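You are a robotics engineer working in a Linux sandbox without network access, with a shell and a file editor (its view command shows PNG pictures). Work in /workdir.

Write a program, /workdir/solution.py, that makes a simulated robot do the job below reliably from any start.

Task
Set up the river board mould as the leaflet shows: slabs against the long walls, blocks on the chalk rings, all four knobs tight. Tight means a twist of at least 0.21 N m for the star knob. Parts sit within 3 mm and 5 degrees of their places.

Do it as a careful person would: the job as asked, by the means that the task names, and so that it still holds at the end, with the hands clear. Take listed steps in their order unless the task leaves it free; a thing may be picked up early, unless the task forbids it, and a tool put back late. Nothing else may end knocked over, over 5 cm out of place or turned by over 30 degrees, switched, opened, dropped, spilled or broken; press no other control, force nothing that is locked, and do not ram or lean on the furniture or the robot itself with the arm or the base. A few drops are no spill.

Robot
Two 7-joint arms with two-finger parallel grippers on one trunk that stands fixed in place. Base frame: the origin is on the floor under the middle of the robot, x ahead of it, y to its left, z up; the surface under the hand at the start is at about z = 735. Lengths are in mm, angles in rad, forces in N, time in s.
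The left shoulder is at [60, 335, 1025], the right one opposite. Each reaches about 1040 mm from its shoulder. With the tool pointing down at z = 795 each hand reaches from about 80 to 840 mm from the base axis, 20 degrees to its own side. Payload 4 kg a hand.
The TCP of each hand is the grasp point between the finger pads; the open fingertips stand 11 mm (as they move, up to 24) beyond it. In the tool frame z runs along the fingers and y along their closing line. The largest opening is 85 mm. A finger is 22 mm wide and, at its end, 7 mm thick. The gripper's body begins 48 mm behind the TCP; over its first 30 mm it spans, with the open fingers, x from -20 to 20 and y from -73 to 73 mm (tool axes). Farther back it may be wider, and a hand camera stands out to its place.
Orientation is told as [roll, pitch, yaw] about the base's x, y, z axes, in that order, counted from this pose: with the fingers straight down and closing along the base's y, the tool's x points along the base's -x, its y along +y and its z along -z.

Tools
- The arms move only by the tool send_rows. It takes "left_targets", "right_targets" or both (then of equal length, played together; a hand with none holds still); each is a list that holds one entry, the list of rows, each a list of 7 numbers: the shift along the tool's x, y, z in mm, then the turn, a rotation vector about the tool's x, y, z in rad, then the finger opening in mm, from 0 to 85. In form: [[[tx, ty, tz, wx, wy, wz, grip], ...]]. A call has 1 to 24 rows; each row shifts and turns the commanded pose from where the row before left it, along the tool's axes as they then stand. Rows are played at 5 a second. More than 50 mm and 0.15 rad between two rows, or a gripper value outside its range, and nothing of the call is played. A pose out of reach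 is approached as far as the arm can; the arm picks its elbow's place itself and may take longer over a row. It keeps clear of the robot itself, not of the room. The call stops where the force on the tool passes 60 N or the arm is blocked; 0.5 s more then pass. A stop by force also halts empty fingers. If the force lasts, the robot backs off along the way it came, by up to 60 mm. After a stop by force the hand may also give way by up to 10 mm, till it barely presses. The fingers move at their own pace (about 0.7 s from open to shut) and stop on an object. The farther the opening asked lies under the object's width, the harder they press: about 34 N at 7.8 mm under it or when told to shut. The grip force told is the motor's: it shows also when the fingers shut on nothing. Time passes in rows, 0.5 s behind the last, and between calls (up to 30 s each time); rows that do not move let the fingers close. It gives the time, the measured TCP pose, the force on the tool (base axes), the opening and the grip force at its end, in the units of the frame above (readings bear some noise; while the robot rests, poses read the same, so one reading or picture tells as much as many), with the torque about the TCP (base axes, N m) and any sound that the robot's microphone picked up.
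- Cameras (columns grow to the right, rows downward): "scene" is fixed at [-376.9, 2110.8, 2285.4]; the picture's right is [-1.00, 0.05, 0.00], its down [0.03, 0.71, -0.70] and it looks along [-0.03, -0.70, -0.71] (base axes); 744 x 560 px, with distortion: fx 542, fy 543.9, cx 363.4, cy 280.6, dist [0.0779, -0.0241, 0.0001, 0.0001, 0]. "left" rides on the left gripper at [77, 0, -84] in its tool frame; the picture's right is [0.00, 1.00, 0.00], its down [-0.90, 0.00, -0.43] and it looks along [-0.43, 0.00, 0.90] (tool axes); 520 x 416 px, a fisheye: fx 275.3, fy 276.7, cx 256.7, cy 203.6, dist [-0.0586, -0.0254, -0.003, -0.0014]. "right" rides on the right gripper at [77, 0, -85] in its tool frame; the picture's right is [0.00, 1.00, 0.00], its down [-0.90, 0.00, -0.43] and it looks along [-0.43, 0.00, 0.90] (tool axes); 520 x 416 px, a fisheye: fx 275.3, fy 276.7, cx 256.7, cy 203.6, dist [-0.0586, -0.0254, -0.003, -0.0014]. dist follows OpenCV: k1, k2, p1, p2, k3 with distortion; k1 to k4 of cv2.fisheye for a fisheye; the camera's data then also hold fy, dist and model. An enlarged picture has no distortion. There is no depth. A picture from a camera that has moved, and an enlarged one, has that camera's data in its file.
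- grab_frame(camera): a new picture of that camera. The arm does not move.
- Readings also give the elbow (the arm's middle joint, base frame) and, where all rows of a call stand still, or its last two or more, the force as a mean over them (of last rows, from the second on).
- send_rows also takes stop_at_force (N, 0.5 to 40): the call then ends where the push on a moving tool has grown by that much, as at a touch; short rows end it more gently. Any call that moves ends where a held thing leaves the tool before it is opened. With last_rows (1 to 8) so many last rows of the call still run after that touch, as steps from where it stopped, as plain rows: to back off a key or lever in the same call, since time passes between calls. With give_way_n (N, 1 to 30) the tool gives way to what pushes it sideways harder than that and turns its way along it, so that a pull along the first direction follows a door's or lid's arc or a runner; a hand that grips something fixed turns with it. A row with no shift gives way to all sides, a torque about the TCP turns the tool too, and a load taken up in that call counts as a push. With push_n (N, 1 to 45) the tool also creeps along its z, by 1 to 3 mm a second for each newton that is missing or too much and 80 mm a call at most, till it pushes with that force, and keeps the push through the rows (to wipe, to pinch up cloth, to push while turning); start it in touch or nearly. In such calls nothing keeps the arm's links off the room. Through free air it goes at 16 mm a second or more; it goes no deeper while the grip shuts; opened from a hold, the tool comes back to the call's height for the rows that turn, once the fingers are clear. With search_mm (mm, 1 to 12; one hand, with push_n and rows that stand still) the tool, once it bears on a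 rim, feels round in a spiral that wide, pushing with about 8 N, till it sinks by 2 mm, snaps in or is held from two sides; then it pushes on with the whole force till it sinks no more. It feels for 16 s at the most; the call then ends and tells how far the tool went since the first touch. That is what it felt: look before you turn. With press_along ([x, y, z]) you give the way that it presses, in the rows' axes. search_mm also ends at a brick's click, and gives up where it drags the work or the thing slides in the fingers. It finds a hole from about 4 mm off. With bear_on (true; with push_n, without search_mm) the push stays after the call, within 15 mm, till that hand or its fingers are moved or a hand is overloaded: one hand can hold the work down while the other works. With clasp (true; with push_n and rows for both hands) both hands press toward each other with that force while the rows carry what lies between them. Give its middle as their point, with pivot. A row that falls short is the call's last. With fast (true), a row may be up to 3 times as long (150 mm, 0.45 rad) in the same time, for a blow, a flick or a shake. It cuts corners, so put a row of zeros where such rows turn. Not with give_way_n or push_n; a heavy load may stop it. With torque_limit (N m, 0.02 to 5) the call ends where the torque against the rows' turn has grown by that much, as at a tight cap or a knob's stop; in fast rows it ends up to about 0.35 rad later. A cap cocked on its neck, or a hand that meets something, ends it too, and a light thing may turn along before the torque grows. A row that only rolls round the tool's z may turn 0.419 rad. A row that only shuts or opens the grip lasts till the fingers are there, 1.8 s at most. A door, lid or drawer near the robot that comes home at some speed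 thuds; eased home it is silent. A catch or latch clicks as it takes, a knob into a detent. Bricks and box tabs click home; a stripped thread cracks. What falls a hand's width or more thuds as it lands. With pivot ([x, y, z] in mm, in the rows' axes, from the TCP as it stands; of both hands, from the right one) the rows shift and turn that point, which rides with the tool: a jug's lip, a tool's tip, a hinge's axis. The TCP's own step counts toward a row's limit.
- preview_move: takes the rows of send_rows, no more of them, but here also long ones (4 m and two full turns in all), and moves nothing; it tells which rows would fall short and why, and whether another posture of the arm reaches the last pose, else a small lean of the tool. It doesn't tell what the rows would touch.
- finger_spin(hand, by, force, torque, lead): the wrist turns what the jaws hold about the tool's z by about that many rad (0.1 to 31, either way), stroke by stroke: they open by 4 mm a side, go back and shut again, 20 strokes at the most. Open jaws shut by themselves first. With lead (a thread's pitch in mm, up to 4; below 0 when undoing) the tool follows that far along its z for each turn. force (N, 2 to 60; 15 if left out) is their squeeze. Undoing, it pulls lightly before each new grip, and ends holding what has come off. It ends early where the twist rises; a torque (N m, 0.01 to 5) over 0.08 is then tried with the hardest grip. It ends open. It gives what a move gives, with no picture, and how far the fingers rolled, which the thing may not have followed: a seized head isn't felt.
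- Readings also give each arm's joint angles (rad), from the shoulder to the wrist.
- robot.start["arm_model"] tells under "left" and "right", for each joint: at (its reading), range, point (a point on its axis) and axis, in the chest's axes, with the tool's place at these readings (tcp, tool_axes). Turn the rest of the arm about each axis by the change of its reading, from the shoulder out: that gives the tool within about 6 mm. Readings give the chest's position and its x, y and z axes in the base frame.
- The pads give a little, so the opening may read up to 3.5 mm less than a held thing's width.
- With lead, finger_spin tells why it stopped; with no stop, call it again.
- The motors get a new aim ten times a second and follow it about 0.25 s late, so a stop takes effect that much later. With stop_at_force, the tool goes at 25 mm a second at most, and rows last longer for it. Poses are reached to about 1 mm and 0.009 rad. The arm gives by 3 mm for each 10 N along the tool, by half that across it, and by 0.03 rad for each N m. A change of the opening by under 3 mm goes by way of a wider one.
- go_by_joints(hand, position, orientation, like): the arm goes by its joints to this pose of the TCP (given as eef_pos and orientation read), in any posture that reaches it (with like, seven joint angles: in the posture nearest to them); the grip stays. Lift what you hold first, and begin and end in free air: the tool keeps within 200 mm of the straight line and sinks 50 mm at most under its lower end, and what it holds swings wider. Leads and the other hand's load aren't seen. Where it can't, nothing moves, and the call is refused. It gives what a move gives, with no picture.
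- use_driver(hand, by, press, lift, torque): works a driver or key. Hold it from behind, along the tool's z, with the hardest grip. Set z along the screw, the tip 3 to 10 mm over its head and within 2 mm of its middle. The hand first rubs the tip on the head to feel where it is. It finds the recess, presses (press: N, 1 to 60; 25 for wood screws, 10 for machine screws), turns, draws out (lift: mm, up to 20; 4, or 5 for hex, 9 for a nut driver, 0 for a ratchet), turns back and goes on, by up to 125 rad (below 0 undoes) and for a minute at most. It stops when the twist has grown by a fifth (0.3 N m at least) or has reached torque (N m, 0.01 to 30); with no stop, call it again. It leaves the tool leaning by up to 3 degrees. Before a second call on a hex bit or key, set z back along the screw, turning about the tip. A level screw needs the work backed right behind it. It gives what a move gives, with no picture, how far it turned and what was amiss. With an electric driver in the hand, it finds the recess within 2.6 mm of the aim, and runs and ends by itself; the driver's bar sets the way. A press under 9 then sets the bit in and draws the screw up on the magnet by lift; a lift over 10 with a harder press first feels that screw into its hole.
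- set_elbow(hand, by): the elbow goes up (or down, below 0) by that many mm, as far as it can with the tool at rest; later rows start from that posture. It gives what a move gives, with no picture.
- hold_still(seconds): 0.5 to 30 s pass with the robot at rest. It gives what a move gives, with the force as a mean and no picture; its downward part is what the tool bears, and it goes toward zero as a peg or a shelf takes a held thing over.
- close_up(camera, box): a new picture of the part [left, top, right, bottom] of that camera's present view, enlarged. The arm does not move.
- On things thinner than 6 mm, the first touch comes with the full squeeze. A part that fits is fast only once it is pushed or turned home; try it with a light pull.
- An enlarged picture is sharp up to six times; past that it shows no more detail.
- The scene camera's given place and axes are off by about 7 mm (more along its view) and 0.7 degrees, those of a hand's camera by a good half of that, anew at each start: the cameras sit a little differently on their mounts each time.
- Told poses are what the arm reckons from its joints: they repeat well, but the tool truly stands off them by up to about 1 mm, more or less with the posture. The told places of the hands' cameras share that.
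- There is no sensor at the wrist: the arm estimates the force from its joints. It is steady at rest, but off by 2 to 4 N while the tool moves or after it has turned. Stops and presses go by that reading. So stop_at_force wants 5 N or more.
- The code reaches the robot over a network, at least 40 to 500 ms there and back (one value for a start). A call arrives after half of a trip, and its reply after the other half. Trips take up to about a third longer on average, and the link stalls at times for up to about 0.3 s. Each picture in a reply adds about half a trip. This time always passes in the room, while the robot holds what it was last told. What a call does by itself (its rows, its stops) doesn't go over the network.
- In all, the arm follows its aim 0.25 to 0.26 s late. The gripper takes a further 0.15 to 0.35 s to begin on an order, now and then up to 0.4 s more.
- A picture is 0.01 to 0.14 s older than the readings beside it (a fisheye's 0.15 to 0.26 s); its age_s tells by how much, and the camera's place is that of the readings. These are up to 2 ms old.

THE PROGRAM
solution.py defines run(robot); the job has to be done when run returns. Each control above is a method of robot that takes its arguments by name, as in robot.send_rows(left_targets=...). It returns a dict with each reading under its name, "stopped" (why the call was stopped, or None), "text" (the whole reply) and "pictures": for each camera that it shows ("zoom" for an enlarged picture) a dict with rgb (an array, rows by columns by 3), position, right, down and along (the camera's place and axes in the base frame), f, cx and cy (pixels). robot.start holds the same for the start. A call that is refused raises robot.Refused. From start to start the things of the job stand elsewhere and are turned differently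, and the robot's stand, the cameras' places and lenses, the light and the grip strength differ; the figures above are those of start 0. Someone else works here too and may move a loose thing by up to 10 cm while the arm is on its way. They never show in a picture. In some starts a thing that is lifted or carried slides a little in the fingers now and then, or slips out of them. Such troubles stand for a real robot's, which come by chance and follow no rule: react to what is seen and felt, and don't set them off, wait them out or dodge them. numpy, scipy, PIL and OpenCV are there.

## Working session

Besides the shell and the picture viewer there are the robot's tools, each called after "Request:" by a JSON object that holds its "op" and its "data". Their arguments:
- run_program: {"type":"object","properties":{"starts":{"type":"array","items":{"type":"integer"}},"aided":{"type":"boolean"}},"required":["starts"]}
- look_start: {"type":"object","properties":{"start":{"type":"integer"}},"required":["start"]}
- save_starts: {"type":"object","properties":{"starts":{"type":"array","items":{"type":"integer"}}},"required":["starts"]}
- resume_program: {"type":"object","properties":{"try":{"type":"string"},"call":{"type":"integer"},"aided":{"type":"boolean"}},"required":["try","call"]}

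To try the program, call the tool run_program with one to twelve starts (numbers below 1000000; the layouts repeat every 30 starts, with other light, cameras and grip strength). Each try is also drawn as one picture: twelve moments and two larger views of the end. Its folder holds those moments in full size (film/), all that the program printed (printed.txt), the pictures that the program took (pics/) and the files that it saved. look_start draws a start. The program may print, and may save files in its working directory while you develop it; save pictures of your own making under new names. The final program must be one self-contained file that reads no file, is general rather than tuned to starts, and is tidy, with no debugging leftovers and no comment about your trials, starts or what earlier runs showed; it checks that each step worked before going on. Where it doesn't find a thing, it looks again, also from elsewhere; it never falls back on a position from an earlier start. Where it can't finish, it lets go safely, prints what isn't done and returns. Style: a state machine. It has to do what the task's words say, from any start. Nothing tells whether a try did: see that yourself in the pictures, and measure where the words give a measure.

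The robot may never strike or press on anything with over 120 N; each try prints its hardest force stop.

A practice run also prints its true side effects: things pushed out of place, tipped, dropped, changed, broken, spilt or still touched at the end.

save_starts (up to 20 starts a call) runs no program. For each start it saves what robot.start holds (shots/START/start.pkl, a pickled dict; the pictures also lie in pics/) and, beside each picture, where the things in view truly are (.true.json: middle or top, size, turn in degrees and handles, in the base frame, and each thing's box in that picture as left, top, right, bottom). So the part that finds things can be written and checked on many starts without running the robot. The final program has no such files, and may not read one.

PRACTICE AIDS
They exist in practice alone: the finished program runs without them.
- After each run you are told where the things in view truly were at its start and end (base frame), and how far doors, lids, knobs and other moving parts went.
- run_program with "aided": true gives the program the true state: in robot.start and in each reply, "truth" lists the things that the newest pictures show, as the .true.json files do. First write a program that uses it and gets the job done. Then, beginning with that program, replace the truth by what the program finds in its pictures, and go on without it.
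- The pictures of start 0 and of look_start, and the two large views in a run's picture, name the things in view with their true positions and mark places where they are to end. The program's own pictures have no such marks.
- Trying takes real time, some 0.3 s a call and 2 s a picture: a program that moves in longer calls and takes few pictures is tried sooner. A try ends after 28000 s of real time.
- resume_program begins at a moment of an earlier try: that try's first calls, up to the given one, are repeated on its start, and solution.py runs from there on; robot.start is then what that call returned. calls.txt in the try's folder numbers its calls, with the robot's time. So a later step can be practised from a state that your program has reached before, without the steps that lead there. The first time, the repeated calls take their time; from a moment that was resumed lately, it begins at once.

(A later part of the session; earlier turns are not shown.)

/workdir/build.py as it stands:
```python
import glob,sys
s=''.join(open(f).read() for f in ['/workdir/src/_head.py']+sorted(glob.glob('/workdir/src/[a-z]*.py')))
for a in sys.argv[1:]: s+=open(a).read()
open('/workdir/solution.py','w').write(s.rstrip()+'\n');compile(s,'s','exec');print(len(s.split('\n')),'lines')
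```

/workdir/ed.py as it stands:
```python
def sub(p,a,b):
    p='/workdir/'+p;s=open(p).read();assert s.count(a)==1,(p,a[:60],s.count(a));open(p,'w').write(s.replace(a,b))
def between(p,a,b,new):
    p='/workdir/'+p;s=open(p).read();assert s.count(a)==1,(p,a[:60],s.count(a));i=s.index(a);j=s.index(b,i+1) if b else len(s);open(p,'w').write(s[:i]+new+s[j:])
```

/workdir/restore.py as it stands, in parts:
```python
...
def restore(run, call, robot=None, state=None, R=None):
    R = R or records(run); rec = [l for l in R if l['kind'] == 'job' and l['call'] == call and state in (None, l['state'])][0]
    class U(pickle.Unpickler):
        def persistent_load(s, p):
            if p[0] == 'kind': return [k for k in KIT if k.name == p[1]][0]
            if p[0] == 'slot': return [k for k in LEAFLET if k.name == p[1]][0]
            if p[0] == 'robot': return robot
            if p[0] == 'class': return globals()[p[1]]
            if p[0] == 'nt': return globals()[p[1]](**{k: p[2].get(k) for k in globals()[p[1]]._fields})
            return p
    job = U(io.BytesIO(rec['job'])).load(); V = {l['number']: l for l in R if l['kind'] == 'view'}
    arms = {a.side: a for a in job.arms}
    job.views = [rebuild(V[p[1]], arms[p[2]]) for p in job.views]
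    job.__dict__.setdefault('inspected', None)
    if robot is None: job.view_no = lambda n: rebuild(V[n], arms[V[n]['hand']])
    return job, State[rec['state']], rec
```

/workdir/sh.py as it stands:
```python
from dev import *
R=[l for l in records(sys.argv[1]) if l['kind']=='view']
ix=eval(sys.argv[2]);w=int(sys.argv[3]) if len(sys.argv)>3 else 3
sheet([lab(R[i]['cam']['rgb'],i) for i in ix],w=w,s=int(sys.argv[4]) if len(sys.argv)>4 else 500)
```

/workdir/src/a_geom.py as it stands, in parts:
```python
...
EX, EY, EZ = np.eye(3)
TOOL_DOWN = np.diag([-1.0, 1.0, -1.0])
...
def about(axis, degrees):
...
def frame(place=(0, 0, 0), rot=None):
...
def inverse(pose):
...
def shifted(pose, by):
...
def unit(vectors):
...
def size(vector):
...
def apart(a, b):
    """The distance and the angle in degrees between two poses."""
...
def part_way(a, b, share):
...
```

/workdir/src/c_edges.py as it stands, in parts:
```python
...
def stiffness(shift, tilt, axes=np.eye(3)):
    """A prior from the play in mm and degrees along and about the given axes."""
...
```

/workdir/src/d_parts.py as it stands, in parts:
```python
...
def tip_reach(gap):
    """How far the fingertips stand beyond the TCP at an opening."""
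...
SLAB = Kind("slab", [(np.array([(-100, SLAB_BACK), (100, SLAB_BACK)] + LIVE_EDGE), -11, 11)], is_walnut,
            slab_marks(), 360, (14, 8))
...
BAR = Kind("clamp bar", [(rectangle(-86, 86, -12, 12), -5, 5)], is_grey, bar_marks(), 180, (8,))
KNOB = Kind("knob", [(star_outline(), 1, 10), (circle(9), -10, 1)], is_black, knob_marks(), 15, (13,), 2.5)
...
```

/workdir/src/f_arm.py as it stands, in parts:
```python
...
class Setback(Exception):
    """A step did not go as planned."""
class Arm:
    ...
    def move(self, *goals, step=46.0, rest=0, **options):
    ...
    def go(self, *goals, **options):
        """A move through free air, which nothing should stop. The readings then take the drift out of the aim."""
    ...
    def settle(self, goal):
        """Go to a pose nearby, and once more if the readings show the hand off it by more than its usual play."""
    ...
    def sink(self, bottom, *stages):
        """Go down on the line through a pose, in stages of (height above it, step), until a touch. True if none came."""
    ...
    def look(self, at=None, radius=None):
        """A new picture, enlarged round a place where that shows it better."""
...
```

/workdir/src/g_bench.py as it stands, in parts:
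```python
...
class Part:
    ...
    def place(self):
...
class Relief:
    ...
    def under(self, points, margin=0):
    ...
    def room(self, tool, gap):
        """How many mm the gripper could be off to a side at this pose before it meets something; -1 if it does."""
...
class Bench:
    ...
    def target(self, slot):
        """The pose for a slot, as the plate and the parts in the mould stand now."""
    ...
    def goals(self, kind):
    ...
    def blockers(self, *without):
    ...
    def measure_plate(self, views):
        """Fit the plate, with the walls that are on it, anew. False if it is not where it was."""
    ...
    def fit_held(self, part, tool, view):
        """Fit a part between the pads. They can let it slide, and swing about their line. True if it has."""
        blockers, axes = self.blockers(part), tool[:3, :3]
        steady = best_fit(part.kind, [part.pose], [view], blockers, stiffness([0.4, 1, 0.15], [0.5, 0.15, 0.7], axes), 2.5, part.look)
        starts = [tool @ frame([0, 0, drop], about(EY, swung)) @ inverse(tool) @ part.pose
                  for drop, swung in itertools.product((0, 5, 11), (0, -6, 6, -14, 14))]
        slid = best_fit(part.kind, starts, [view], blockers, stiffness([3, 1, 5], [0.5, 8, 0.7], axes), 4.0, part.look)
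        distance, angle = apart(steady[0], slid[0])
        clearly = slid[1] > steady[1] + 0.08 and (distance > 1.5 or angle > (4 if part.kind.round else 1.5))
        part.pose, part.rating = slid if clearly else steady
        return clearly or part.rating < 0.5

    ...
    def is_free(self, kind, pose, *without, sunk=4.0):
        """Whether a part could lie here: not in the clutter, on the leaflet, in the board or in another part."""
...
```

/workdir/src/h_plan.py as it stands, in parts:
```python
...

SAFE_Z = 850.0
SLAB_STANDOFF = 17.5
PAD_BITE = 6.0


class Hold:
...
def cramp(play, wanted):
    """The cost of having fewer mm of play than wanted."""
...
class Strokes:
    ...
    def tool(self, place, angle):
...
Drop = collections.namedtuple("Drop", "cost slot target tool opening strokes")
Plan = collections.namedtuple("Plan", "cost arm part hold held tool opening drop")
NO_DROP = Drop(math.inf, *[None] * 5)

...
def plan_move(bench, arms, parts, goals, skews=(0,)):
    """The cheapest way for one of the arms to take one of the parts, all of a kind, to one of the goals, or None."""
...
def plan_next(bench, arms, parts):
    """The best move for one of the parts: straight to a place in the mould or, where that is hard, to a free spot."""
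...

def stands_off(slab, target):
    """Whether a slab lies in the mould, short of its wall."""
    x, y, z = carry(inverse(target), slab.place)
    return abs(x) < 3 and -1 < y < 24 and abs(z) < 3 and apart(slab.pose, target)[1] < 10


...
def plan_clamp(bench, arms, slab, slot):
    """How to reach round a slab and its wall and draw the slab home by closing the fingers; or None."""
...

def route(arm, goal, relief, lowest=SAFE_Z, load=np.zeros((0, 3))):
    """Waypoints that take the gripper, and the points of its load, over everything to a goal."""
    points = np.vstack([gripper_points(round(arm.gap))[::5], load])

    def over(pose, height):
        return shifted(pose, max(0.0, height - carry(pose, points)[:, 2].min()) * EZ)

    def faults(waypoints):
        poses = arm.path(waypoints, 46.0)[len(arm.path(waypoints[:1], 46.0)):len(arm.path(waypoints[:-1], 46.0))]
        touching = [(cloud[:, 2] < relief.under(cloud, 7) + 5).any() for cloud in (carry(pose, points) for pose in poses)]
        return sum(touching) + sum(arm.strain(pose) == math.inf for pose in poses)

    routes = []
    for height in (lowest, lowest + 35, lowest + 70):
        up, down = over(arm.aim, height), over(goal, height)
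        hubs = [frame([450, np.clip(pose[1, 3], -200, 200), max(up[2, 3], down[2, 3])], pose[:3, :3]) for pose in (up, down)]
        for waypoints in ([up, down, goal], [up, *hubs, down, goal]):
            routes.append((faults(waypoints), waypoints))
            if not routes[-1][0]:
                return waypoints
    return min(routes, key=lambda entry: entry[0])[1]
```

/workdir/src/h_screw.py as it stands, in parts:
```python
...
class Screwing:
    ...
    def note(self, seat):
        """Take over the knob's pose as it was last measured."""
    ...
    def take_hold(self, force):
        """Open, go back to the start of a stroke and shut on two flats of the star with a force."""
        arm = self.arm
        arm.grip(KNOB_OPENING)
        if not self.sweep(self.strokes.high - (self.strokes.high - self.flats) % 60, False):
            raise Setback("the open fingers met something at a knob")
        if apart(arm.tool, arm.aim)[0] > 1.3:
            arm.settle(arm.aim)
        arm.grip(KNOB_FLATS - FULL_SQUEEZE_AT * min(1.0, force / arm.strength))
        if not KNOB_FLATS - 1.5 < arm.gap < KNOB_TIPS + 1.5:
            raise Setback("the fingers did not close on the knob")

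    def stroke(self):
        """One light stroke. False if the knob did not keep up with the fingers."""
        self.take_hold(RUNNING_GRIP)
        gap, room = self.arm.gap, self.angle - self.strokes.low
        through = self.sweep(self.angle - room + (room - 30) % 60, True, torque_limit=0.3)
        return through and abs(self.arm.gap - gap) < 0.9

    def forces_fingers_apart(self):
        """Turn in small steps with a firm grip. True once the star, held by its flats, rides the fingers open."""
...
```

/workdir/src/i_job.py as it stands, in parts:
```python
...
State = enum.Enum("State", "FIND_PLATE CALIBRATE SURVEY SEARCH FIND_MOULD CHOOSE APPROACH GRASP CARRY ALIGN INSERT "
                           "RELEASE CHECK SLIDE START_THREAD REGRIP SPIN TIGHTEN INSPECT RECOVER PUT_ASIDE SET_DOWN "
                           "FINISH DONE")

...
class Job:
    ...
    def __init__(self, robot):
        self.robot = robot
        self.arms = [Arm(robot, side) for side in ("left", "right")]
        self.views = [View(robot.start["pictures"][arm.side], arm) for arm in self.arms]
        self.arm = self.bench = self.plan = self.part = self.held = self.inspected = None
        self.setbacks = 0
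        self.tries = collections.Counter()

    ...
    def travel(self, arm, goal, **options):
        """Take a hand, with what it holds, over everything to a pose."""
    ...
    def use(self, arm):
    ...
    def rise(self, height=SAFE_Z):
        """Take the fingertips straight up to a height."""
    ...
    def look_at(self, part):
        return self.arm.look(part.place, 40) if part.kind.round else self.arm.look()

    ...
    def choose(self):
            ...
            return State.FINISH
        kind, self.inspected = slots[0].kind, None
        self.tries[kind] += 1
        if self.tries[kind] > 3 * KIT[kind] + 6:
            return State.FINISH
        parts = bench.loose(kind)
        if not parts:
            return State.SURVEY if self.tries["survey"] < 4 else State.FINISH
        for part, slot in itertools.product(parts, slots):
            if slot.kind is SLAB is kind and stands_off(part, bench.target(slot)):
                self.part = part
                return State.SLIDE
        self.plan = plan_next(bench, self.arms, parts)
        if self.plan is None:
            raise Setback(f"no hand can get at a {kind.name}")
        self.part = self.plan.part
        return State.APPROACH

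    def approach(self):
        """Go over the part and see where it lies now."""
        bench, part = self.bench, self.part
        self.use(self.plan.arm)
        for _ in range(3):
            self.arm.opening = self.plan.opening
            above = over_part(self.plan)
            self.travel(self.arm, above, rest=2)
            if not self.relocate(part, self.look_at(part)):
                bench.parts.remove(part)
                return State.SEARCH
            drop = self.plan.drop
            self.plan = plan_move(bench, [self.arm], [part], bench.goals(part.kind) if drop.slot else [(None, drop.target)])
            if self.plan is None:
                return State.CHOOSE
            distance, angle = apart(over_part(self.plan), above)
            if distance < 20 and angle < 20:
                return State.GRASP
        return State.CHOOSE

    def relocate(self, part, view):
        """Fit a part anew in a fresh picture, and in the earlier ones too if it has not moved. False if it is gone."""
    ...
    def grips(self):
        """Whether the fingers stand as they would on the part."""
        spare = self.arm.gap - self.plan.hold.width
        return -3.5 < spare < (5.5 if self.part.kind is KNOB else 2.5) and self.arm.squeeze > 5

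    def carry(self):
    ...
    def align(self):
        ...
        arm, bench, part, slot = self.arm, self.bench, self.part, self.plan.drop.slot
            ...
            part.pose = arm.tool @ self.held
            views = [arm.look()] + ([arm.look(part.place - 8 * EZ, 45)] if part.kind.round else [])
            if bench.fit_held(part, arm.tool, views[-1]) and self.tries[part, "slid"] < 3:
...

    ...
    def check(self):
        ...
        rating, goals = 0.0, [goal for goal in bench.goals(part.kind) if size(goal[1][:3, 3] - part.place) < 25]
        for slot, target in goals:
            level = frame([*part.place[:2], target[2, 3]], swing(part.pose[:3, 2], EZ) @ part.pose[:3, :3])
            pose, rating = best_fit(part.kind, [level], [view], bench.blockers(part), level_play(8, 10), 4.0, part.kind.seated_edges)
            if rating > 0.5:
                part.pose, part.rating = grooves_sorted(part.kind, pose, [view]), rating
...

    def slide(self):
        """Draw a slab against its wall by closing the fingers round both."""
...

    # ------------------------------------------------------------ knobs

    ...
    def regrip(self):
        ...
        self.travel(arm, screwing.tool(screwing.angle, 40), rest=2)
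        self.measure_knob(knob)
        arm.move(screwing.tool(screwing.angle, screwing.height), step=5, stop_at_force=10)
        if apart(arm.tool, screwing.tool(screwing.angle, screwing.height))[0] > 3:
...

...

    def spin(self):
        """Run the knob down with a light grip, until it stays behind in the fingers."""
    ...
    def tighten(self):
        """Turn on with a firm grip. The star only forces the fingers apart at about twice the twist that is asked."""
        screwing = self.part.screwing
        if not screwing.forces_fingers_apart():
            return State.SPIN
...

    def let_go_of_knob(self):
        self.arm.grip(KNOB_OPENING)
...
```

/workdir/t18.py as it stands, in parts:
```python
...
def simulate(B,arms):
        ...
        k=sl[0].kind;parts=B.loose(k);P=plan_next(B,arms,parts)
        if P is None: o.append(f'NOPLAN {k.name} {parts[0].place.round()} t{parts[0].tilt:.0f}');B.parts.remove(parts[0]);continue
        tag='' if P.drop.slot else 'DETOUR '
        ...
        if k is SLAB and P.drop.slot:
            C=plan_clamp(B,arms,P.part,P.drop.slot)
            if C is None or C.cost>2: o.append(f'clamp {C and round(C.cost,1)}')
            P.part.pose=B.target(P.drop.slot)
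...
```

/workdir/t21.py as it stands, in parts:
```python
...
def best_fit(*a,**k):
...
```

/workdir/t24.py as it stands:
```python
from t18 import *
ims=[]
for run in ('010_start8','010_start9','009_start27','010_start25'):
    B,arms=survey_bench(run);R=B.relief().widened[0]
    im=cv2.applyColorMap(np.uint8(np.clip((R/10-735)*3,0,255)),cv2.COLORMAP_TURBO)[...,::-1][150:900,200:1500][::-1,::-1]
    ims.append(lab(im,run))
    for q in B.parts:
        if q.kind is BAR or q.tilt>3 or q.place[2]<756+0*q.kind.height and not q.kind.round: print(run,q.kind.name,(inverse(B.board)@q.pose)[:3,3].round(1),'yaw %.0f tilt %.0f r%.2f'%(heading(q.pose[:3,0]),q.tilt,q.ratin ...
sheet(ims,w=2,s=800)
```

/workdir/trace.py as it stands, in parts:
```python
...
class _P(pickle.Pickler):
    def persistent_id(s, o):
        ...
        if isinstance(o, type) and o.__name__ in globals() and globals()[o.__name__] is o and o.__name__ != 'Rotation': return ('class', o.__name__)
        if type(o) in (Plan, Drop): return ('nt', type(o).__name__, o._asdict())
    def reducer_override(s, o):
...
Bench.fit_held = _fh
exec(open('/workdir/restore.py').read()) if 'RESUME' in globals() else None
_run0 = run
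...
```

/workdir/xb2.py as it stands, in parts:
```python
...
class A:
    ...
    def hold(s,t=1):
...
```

```bash
cd /workdir; python - <<'E'
from ed import *
f='src/g_bench.py'
sub(f,'''        distance, angle = apart(steady[0], slid[0])
        clearly = slid[1] > steady[1] + 0.08 and (distance > 1.5 or angle > (4 if part.kind.round else 1.5))
''','''        seen_shift = size(np.cross(slid[0][:3, 3] - steady[0][:3, 3], unit(part.place - view.eye)))
        swung = apart(steady[0], slid[0])[1] > (5 if part.kind.round else 1.5)
        clearly = slid[1] > steady[1] + 0.08 and (seen_shift > 1.2 or swung)
''')
f='src/h_plan.py'
between(f,"def stands_off(","def route(",'''def lies_in_mould(slab, target):
    """Whether a slab lies flat in the mould, from where it can be slid to its place."""
    x, y, z = carry(inverse(target), slab.place)
    return abs(x) < 5 and -2 < y < 30 and abs(z) < 3 and slab.tilt < 3 and apart(slab.pose, target)[1] < 12


def plan_drag(bench, arms, part, goal):
    """How to slide a flat part to a pose with the fingertips pressed on its top; or None."""
    relief, options = bench.relief(part), []
    goal = shifted(goal, DRAG_LAG * unit((goal[:3, 3] - part.place) * [1, 1, 0]))
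    for arm, yaw, aside, lean in itertools.product(arms, (90, 270), (-3, 3, -7, 7), (0, -12, 12, -24, 24)):
        reach = tip_reach(DRAG_GAP) + 11 * abs(math.tan(math.radians(lean)))
        touch = frame([0, aside, part.kind.height / 2], about(EZ, yaw) @ about(EY, lean) @ TOOL_DOWN) @ frame(-reach * EZ)
        start, end = part.pose @ touch, goal @ touch
        cost = sum(map(arm.strain, (start, end, shifted(start, 70 * EZ)))) + abs(lean) / 20 + abs(aside) / 10
        options.append(Drag(cost + sum(apart(arm.tool, start)) / 300, arm, start, end, goal))
    options = [option._replace(cost=option.cost + cramp(min(relief.room(pose, DRAG_GAP) for pose in option[2:4]), 3))
               for option in sorted(options, key=lambda option: option.cost)[:40]]
    return min((option for option in options if option.cost < math.inf), key=lambda option: option.cost, default=None)


def plan_freeing(bench, arms, part):
    """A drag that brings a flat part away from what keeps the fingers from its sides; or None."""
    relief, lying = bench.relief(part), part.pose
    for distance, direction in itertools.product((16, 30, 50), (90, 270, 45, 135, 225, 315, 0, 180)):
        goal = lying @ frame(distance * about(EZ, direction)[:, 0])
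        swept = np.vstack([carry(part_way(lying, goal, share), part.kind.hull) for share in (0.3, 0.6, 1.0)])
        if (relief.under(swept, 2) < swept[:, 2].min() + 2).all() and bench.is_free(part.kind, goal, part):
            drag, part.pose = plan_drag(bench, arms, part, goal), goal
            onward = drag and plan_move(bench, arms, [part], bench.goals(part.kind))
            part.pose = lying
            if onward and onward.cost < 8:
                return drag
    return None


''')
sub(f,"PAD_BITE = 6.0\n","PAD_BITE = 6.0\nDRAG_GAP, DRAG_LAG, DRAG_DEPTH = 40.0, 1.5, 3.5\n")
sub(f,"NO_DROP = Drop(",'Drag = collections.namedtuple("Drag", "cost arm start end goal")\nNO_DROP = Drop(')
f='src/h_screw.py'
sub(f,"torque_limit=0.3","torque_limit=0.8")
sub(f,"""        if apart(arm.tool, arm.aim)[0] > 1.3:
            arm.settle(arm.aim)
""","""        if size((arm.tool - arm.aim)[:2, 3]) > 1.3:
            arm.go(arm.aim)
""")
f='src/i_job.py'
sub(f,'"RELEASE CHECK SLIDE START_THREAD REGRIP SPIN TIGHTEN INSPECT RECOVER PUT_ASIDE SET_DOWN "\n                           "FINISH DONE")','"RELEASE CHECK DRAG START_THREAD REGRIP SPIN TIGHTEN CHECK_KNOB INSPECT RECOVER PUT_ASIDE "\n                           "SET_DOWN FINISH DONE")')
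sub(f,"self.plan = self.part =","self.plan = self.dragging = self.part =")
between(f,"        for part, slot in itertools.product(parts, slots):","    def approach(",'''        for part, (_, target) in itertools.product(parts, bench.goals(kind) if kind is SLAB else []):
            self.dragging = lies_in_mould(part, target) and plan_drag(bench, self.arms, part, target @ frame(-EY))
            if self.dragging:
                self.part = part
                return State.DRAG
        self.plan = plan_next(bench, self.arms, parts)
        if self.plan:
            self.part = self.plan.part
            return State.APPROACH
        for part in parts if kind in (SLAB, BAR) else []:
            self.dragging = part.tilt < 3 and plan_freeing(bench, self.arms, part)
            if self.dragging:
                self.part = part
                return State.DRAG
        raise Setback(f"no hand can get at a {kind.name}")

''')
between(f,"    def slide(self):","    # ------------------------------------------------------------ knobs",'''    def drag(self):
        """Slide a part with the fingertips: a slab to its wall, or a part away from what hems it in."""
        drag, part = self.dragging, self.part
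        self.use(drag.arm)
        arm, lying = drag.arm, part.pose
        arm.opening = DRAG_GAP
        self.travel(arm, shifted(drag.start, 50 * EZ), rest=2)
        if not self.relocate(part, arm.look()):
            self.bench.parts.remove(part)
            return State.SEARCH
        if apart(part.pose, lying)[0] > 2.5:
            return State.CHOOSE
        arm.sink(drag.start, (5, 5), (-DRAG_DEPTH, 2))
        if abs(arm.tool[2, 3] - drag.start[2, 3]) > 3:
            raise Setback(f"the fingertips did not come down on the {part.kind.name}")
        end = shifted(drag.end, (arm.aim[2, 3] - drag.end[2, 3]) * EZ)
        arm.move(end, step=3)
        arm.go(shifted(end, 7 * EZ), step=2)
        part.pose = drag.goal
        self.rise()
        return State.CHECK

''')
sub(f,"""        spare = self.arm.gap - self.plan.hold.width
        return -3.5 < spare < (5.5 if self.part.kind is KNOB else 2.5) and self.arm.squeeze > 5""","""        spare = self.arm.gap - self.plan.hold.width
        return (-7.0 if self.part.kind is KNOB else -3.5) < spare < 2.5 and self.arm.squeeze > 5""")
sub(f,"views = [arm.look()] + ([arm.look(part.place - 8 * EZ, 45)] if part.kind.round else [])","views = [arm.look()] + ([self.look_at(part)] if part.kind.round else [])")
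sub(f,"self.arm.look(part.place, 40) if","self.arm.look(part.place, 44) if")
between(f,"        self.measure_knob(knob)\n        arm.move","    def spin(",'''        if not self.measure_knob():
            return State.FIND_MOULD
        arm.move(screwing.tool(screwing.angle, screwing.height), step=5, stop_at_force=10)
        if apart(arm.tool, screwing.tool(screwing.angle, screwing.height))[0] > 3:
            raise Setback("a finger met the knob")
        return State.TIGHTEN

    def measure_knob(self):
        """See how high the knob stands on its stud and how its star is turned. False if the mould has moved."""
        bench, knob, views = self.bench, self.part, [self.arm.look(), self.look_at(self.part)]
        if not bench.measure_plate(views):
            return False
        seat = bench.target(knob.slot)
        starts = [seat @ frame(height * EZ, about(EZ, spin)) for height in (0, 5) for spin in (0, 20, 40)]
        pose, rating = best_fit(KNOB, starts, views[1:], bench.blockers(knob), stiffness([0.4, 0.4, 3], [0.1, 0.1, 10]), 3.0)
        if rating < 0.35:
            raise Setback("the knob does not show on its stud")
        knob.pose = pose
        knob.screwing.note(seat)
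        return True

''')
between(f,"        screwing = self.part.screwing\n        if not screwing.forces","    def let_go_of_knob",'''        if not self.part.screwing.forces_fingers_apart():
            return State.SPIN
        self.let_go_of_knob()
        return State.CHECK_KNOB

    def check_knob(self):
        """A knob only counts as tight if it sits on its bar."""
        if not self.measure_knob():
            return State.FIND_MOULD
        if self.part.screwing.height > 2.5:
            raise Setback("a knob binds before it is down")
        self.part.screwing.times_tight += 1
        return State.CHOOSE

''')
sub('trace.py',"if type(o) in (Plan, Drop)","if type(o) in (Plan, Drop, Drag)")
sub('restore.py',"    job.__dict__.setdefault('inspected', None)\n","    for k in ('inspected','dragging'): job.__dict__.setdefault(k, None)\n")
sub('t18.py',"""        if P is None: o.append""","""        if P is None and k in (SLAB,BAR):
            D=plan_freeing(B,arms,parts[0])
            if D: o.append(f'DRAG {k.name} {D.arm.side} c{D.cost:.1f} {(D.goal[:3,3]-parts[0].place).round()}');parts[0].pose=D.goal;continue
        if P is None: o.append""")
sub('t18.py',"""            C=plan_clamp(B,arms,P.part,P.drop.slot)
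            if C is None or C.cost>2: o.append(f'clamp""","""            C=plan_drag(B,arms,P.part,B.target(P.drop.slot)@frame(-EY))
            if C is None or C.cost>2: o.append(f'drag""")
E
(python t18.py 0 5 > a.txt 2>&1 &  python t18.py 5 10 > b.txt 2>&1; wait); cat a.txt b.txt
```

```text
   knob [289.   1. 749.] err [ 0. -0.  0.] tilt 86/90 up [-0.94 -0.35  0.07] r0.62
009_start1 [530.  -4.] [] slab l c5.7 lean20 off46 sp8/2; clamp b l c4.8 lean-20 off51 sp4/6; DETOUR knob l c13.0 lean45 off-0 sp8/6 9
   spirit level [ 287. -228.  750.] err [-0.  0. -1.] tilt 89/90 up [-1.    0.06  0.02] r0.86
009_start19 [530.  -5.] [] clamp b l c6.2 lean10 off76 sp8/6; DETOUR spirit  l c7.4 lean45 off-0 sp8/6 9
   clamp bar [555. 316. 740.] err [ 1. -1.  0.] tilt 0/180 up [-0.  0.  1.] r0.84
009_start27 [480. -55.] [] slab r c6.9 lean-10 off75 sp8/2; NOPLAN clamp bar [555. 316. 740.] t0 32
   spirit level [339. 135. 750.] err [-2. -0. -1.] tilt 88/90 up [-1.   -0.01  0.04] r0.87
010_start0 [580. -55.] [] slab r c6.5 lean10 off-75 sp8/2; DETOUR spirit  r c8.3 lean45 off-0 sp8/6 9
   knob [384. 150. 749.] err [ 0. -0. -0.] tilt 89/90 up [-1.    0.04  0.02] r0.68
010_start2 [630.  -5.] [] short w l c1.5 lean10 off0 sp8/6; DETOUR knob r c9.6 lean45 off-0 sp8/6 9
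010_start8 [680. -55.] [] DETOUR long wa l c8.3 lean-10 off-0 sp8/6; long wa r c5.0 lean30 off-0 sp8/4; DETOUR short w l c6.6 lean0 off9 sp4/6; slab r c5.8 lean20 off46 sp8/2; block r c1.4 lean10 off0 sp8/4; block r c1.6 lean10 off0 sp8/4; DRAG clamp bar left c1.7 [-1. 17.  0.]; knob r c4.5 lean10 off-0 sp8/6 rng140; knob l c6.1 lean20 off-0 sp8/6 rng110 38
   spirit level [ 519. -368.  749.] err [-1. -0. -2.] tilt 88/90 up [ 0.1  -0.99  0.04] r0.81
010_start9 [580.  46.] [] DRAG clamp bar left c2.1 [-0. 17.  0.]; DETOUR spirit  r c7.3 lean45 off-0 sp8/6 22
   knob [335. -37. 746.] err [-1.  1. -2.] tilt 59/57 up [-0.83 -0.22  0.51] r0.65
010_start11 [579. -55.] [] short w l c1.5 lean10 off0 sp8/6; DETOUR knob l c7.6 lean15 off-0 sp8/6 7
   clamp bar [421. 442. 748.] err [ 1.  2. -3.] tilt 9/10 up [0.01 0.16 0.99] r0.70
   spirit level [294.  37. 748.] err [ 1.  1. -3.] tilt 51/47 up [-0.78 -0.04  0.63] r0.65
010_start13 [530.  45.] [] slab r c7.4 lean10 off-75 sp8/2; DETOUR spirit  r c6.1 lean45 off-0 sp8/6 7
   knob [ 223. -253.  752.] err [-98.  61.  -8.] tilt 87/0 up [-1.   -0.    0.06] r0.44
010_start25 [480. -55.] ['knob'] long wa l c4.3 lean0 off0 sp2/6; slab r c7.3 lean-20 off-45 sp8/2; NOPLAN knob [ 223. -253.  752.] t87 7
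```

```bash
cd /workdir; python t24.py >/dev/null; python sh.py 009_start27 "range(2,14)" 4 380 && cp pics/a.png pics/b.png; python t24.py > /dev/null
```

```text
(no output)
```

View /workdir/pics/a.png

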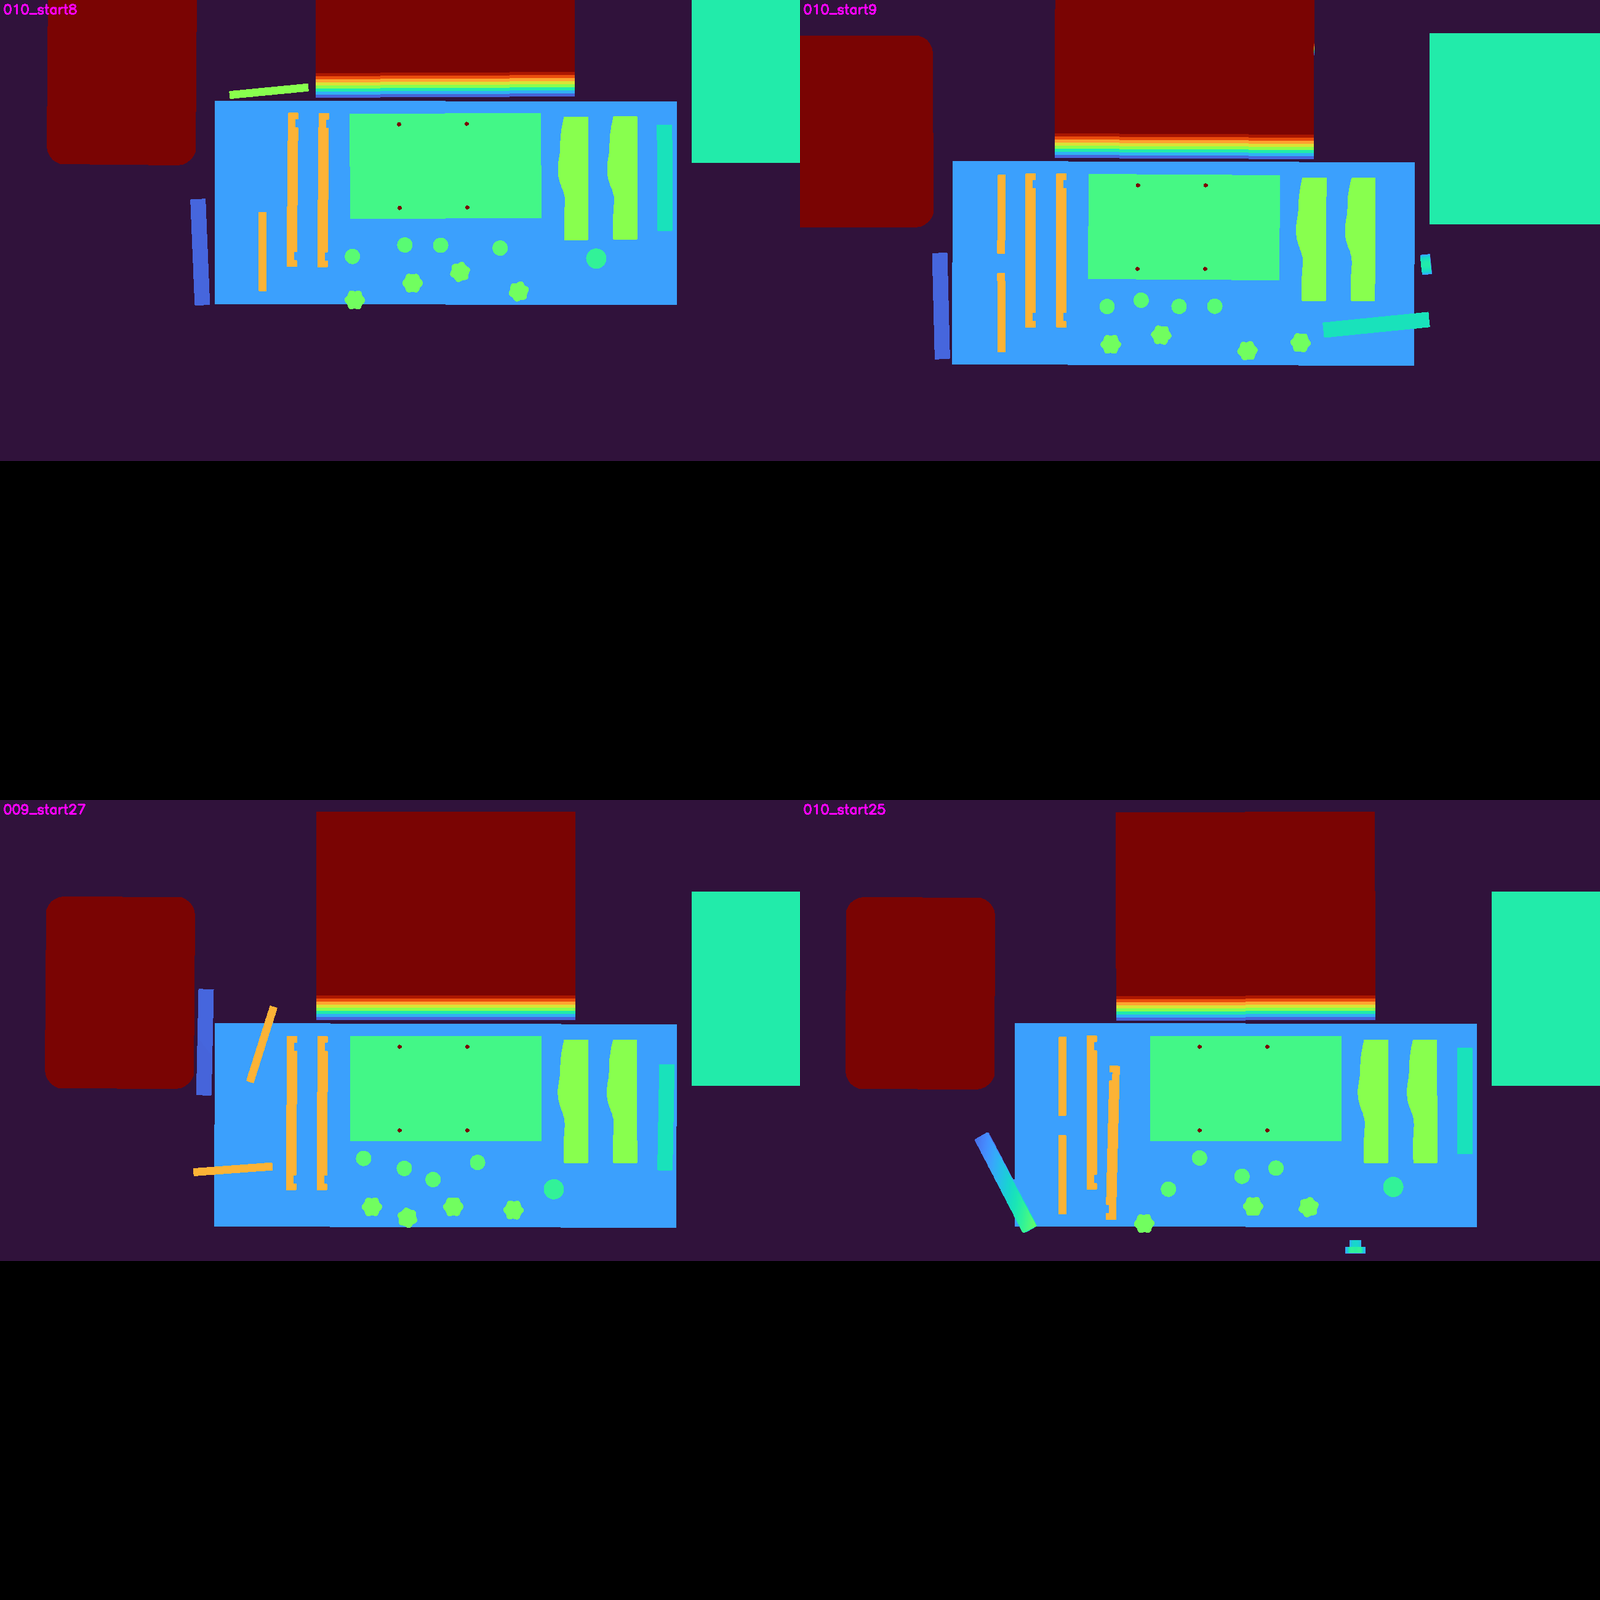

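```bash
cd /workdir; python - <<'E'
from ed import *
f='src/h_plan.py'
between(f,"def plan_drag(","def route(",'''def plan_drag(bench, arms, part, goals):
    """How to slide a flat part through some poses with the fingertips pressed on its top; or None."""
    relief, options = bench.relief(part), []
    for arm, yaw, aside, lean in itertools.product(arms, (90, 270), (-3, 3, -7, 7), (0, -12, 12, -24, 24)):
        reach = tip_reach(DRAG_GAP) + 11 * abs(math.tan(math.radians(lean)))
        touch = frame([0, aside, part.kind.height / 2], about(EZ, yaw) @ about(EY, lean) @ TOOL_DOWN) @ frame(-reach * EZ)
        tools = [pose @ touch for pose in [part.pose] + goals]
        cost = sum(map(arm.strain, tools + [shifted(tools[0], 70 * EZ)])) + abs(lean) / 20 + abs(aside) / 10
        cost += sum(apart(arm.tool, tools[0])) / 300
        if cost < math.inf:
            options.append(Drag(cost + cramp(min(relief.room(tool, DRAG_GAP) for tool in tools), 3), arm, tools, goals[-1]))
    return min((option for option in options if option.cost < math.inf), key=lambda option: option.cost, default=None)


def plan_slab_drag(bench, arms, slab):
    """The drag that brings a slab which lies in the mould against its wall; or None. It aims a little beyond."""
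    for _, target in bench.goals(SLAB):
        if lies_in_mould(slab, target):
            beyond = DRAG_LAG * unit((target[:3, 3] - slab.place) * [1, 1, 0]) - target[:3, 1]
            drag = plan_drag(bench, arms, slab, [shifted(target, beyond)])
            return drag and drag._replace(goal=target)
    return None


def plan_freeing(bench, arms, part):
    """A drag, lengthwise and then sideways, that takes a flat part away from what hems it in; or None."""
    relief, lying = bench.relief(part), part.pose
    for along, aside in itertools.product((0, 60, -60, 120, -120, 190, -190), (17, -17, 35, -35, 0)):
        goals = [lying @ frame([along, 0, 0]), lying @ frame([along, aside, 0])]
        swept = np.vstack([carry(part_way(a, b, share), part.kind.cloud[::20])
                           for a, b in zip([lying] + goals, goals) for share in (0.4, 0.7, 1.0)])
        if (relief.under(swept) < swept[:, 2].min() + 2).all() and swept[:, 0].min() > NEAREST_X:
            drag, part.pose = plan_drag(bench, arms, part, goals), goals[-1]
            onward = drag and plan_move(bench, arms, [part], bench.goals(part.kind))
            part.pose = lying
            if onward and onward.cost < 8:
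                return drag
    return None


''')
sub(f,'"cost arm start end goal"','"cost arm tools goal"')
sub(f,"SAFE_Z = 850.0\n","SAFE_Z, NEAREST_X = 850.0, 260.0\n")
f='src/i_job.py'
between(f,"        for part, (_, target) in itertools.product(parts, bench.goals(kind) if","        self.plan = plan_next",'''        for self.part in parts if kind is SLAB else []:
            self.dragging = plan_slab_drag(bench, self.arms, self.part)
            if self.dragging:
                return State.DRAG
''')
between(f,"        for part in parts if kind in (SLAB, BAR) else []:","        raise Setback(f\"no hand can get",'''        for self.part in parts if kind in (SLAB, BAR) else []:
            self.dragging = self.part.tilt < 3 and plan_freeing(bench, self.arms, self.part)
            if self.dragging:
                return State.DRAG
''')
between(f,"        arm, lying = drag.arm, part.pose","        part.pose = drag.goal",'''        arm, lying, start = drag.arm, part.pose, drag.tools[0]
        arm.opening = DRAG_GAP
        self.travel(arm, shifted(start, 50 * EZ), rest=2)
        if not self.relocate(part, arm.look()):
            self.bench.parts.remove(part)
            return State.SEARCH
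        if apart(part.pose, lying)[0] > 2.5:
            return State.CHOOSE
        arm.sink(start, (5, 5), (-DRAG_DEPTH, 2))
        if abs(arm.tool[2, 3] - start[2, 3]) > 3:
            raise Setback(f"the fingertips did not come down on the {part.kind.name}")
        pressed = [shifted(tool, (arm.aim[2, 3] - tool[2, 3]) * EZ) for tool in drag.tools[1:]]
        arm.move(*pressed, step=4)
        arm.go(shifted(arm.aim, 7 * EZ), step=2)
''')
sub('t18.py',"C=plan_drag(B,arms,P.part,B.target(P.drop.slot)@frame(-EY))","C=plan_slab_drag(B,arms,P.part)")
E
(python t18.py 2 4 > a.txt 2>&1 &  python t18.py 5 7 > b.txt 2>&1; wait); cat a.txt b.txt; python sh.py 010_start25 "range(2,24)" 6 330
```

```text
   clamp bar [555. 316. 740.] err [ 1. -1.  0.] tilt 0/180 up [-0.  0.  1.] r0.84
009_start27 [480. -55.] [] slab r c6.9 lean-10 off75 sp8/2; DRAG clamp bar left c3.8 [-190.   21.   -0.] 39
   spirit level [339. 135. 750.] err [-2. -0. -1.] tilt 88/90 up [-1.   -0.01  0.04] r0.87
010_start0 [580. -55.] [] slab r c6.5 lean10 off-75 sp8/2; DETOUR spirit  r c8.3 lean45 off-0 sp8/6 8
010_start8 [680. -55.] [] DETOUR long wa l c8.3 lean-10 off-0 sp8/6; long wa r c5.0 lean30 off-0 sp8/4; DETOUR short w l c6.6 lean0 off9 sp4/6; slab r c5.8 lean20 off46 sp8/2; block r c1.4 lean10 off0 sp8/4; block r c1.6 lean10 off0 sp8/4; DRAG clamp bar left c1.7 [-1. 17.  0.]; knob r c4.5 lean10 off-0 sp8/6 rng140; knob l c6.1 lean20 off-0 sp8/6 rng110 42
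   spirit level [ 519. -368.  749.] err [-1. -0. -2.] tilt 88/90 up [ 0.1  -0.99  0.04] r0.81
010_start9 [580.  46.] [] DRAG clamp bar left c2.1 [-0. 17.  0.]; DETOUR spirit  r c7.3 lean45 off-0 sp8/6 21
```

```bash
cd /workdir; python - <<'E'
from ed import *
f='src/i_job.py'
sub(f,"""        arm, lying, start = drag.arm, part.pose, drag.tools[0]
        arm.opening = DRAG_GAP
        self.travel(arm, shifted(start, 50 * EZ), rest=2)""","""        arm, lying = drag.arm, part.pose
        arm.opening = DRAG_GAP
        self.travel(arm, shifted(drag.tools[0], 50 * EZ), rest=2)""")
sub(f,"""        if apart(part.pose, lying)[0] > 2.5:
            return State.CHOOSE
        arm.sink(start""","""        if apart(part.pose, lying)[0] > 3:
            return State.CHOOSE
        start, *onward = (shifted(tool, part.place - lying[:3, 3]) for tool in drag.tools)
        arm.sink(start""")
sub(f,"""        pressed = [shifted(tool, (arm.aim[2, 3] - tool[2, 3]) * EZ) for tool in drag.tools[1:]]
        arm.move(*pressed, step=4)
""","""        arm.move(*(shifted(tool, (arm.aim[2, 3] - tool[2, 3]) * EZ) for tool in onward), step=4)
""")
sub(f,"""        for slot, target in goals:
            level""","""        for slot, target in goals:
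            if not part.kind.round and bench.measure_plate([view]):
                target = bench.target(slot)
            level""")
E
python build.py trace.py
```

```text
2105 lines
```

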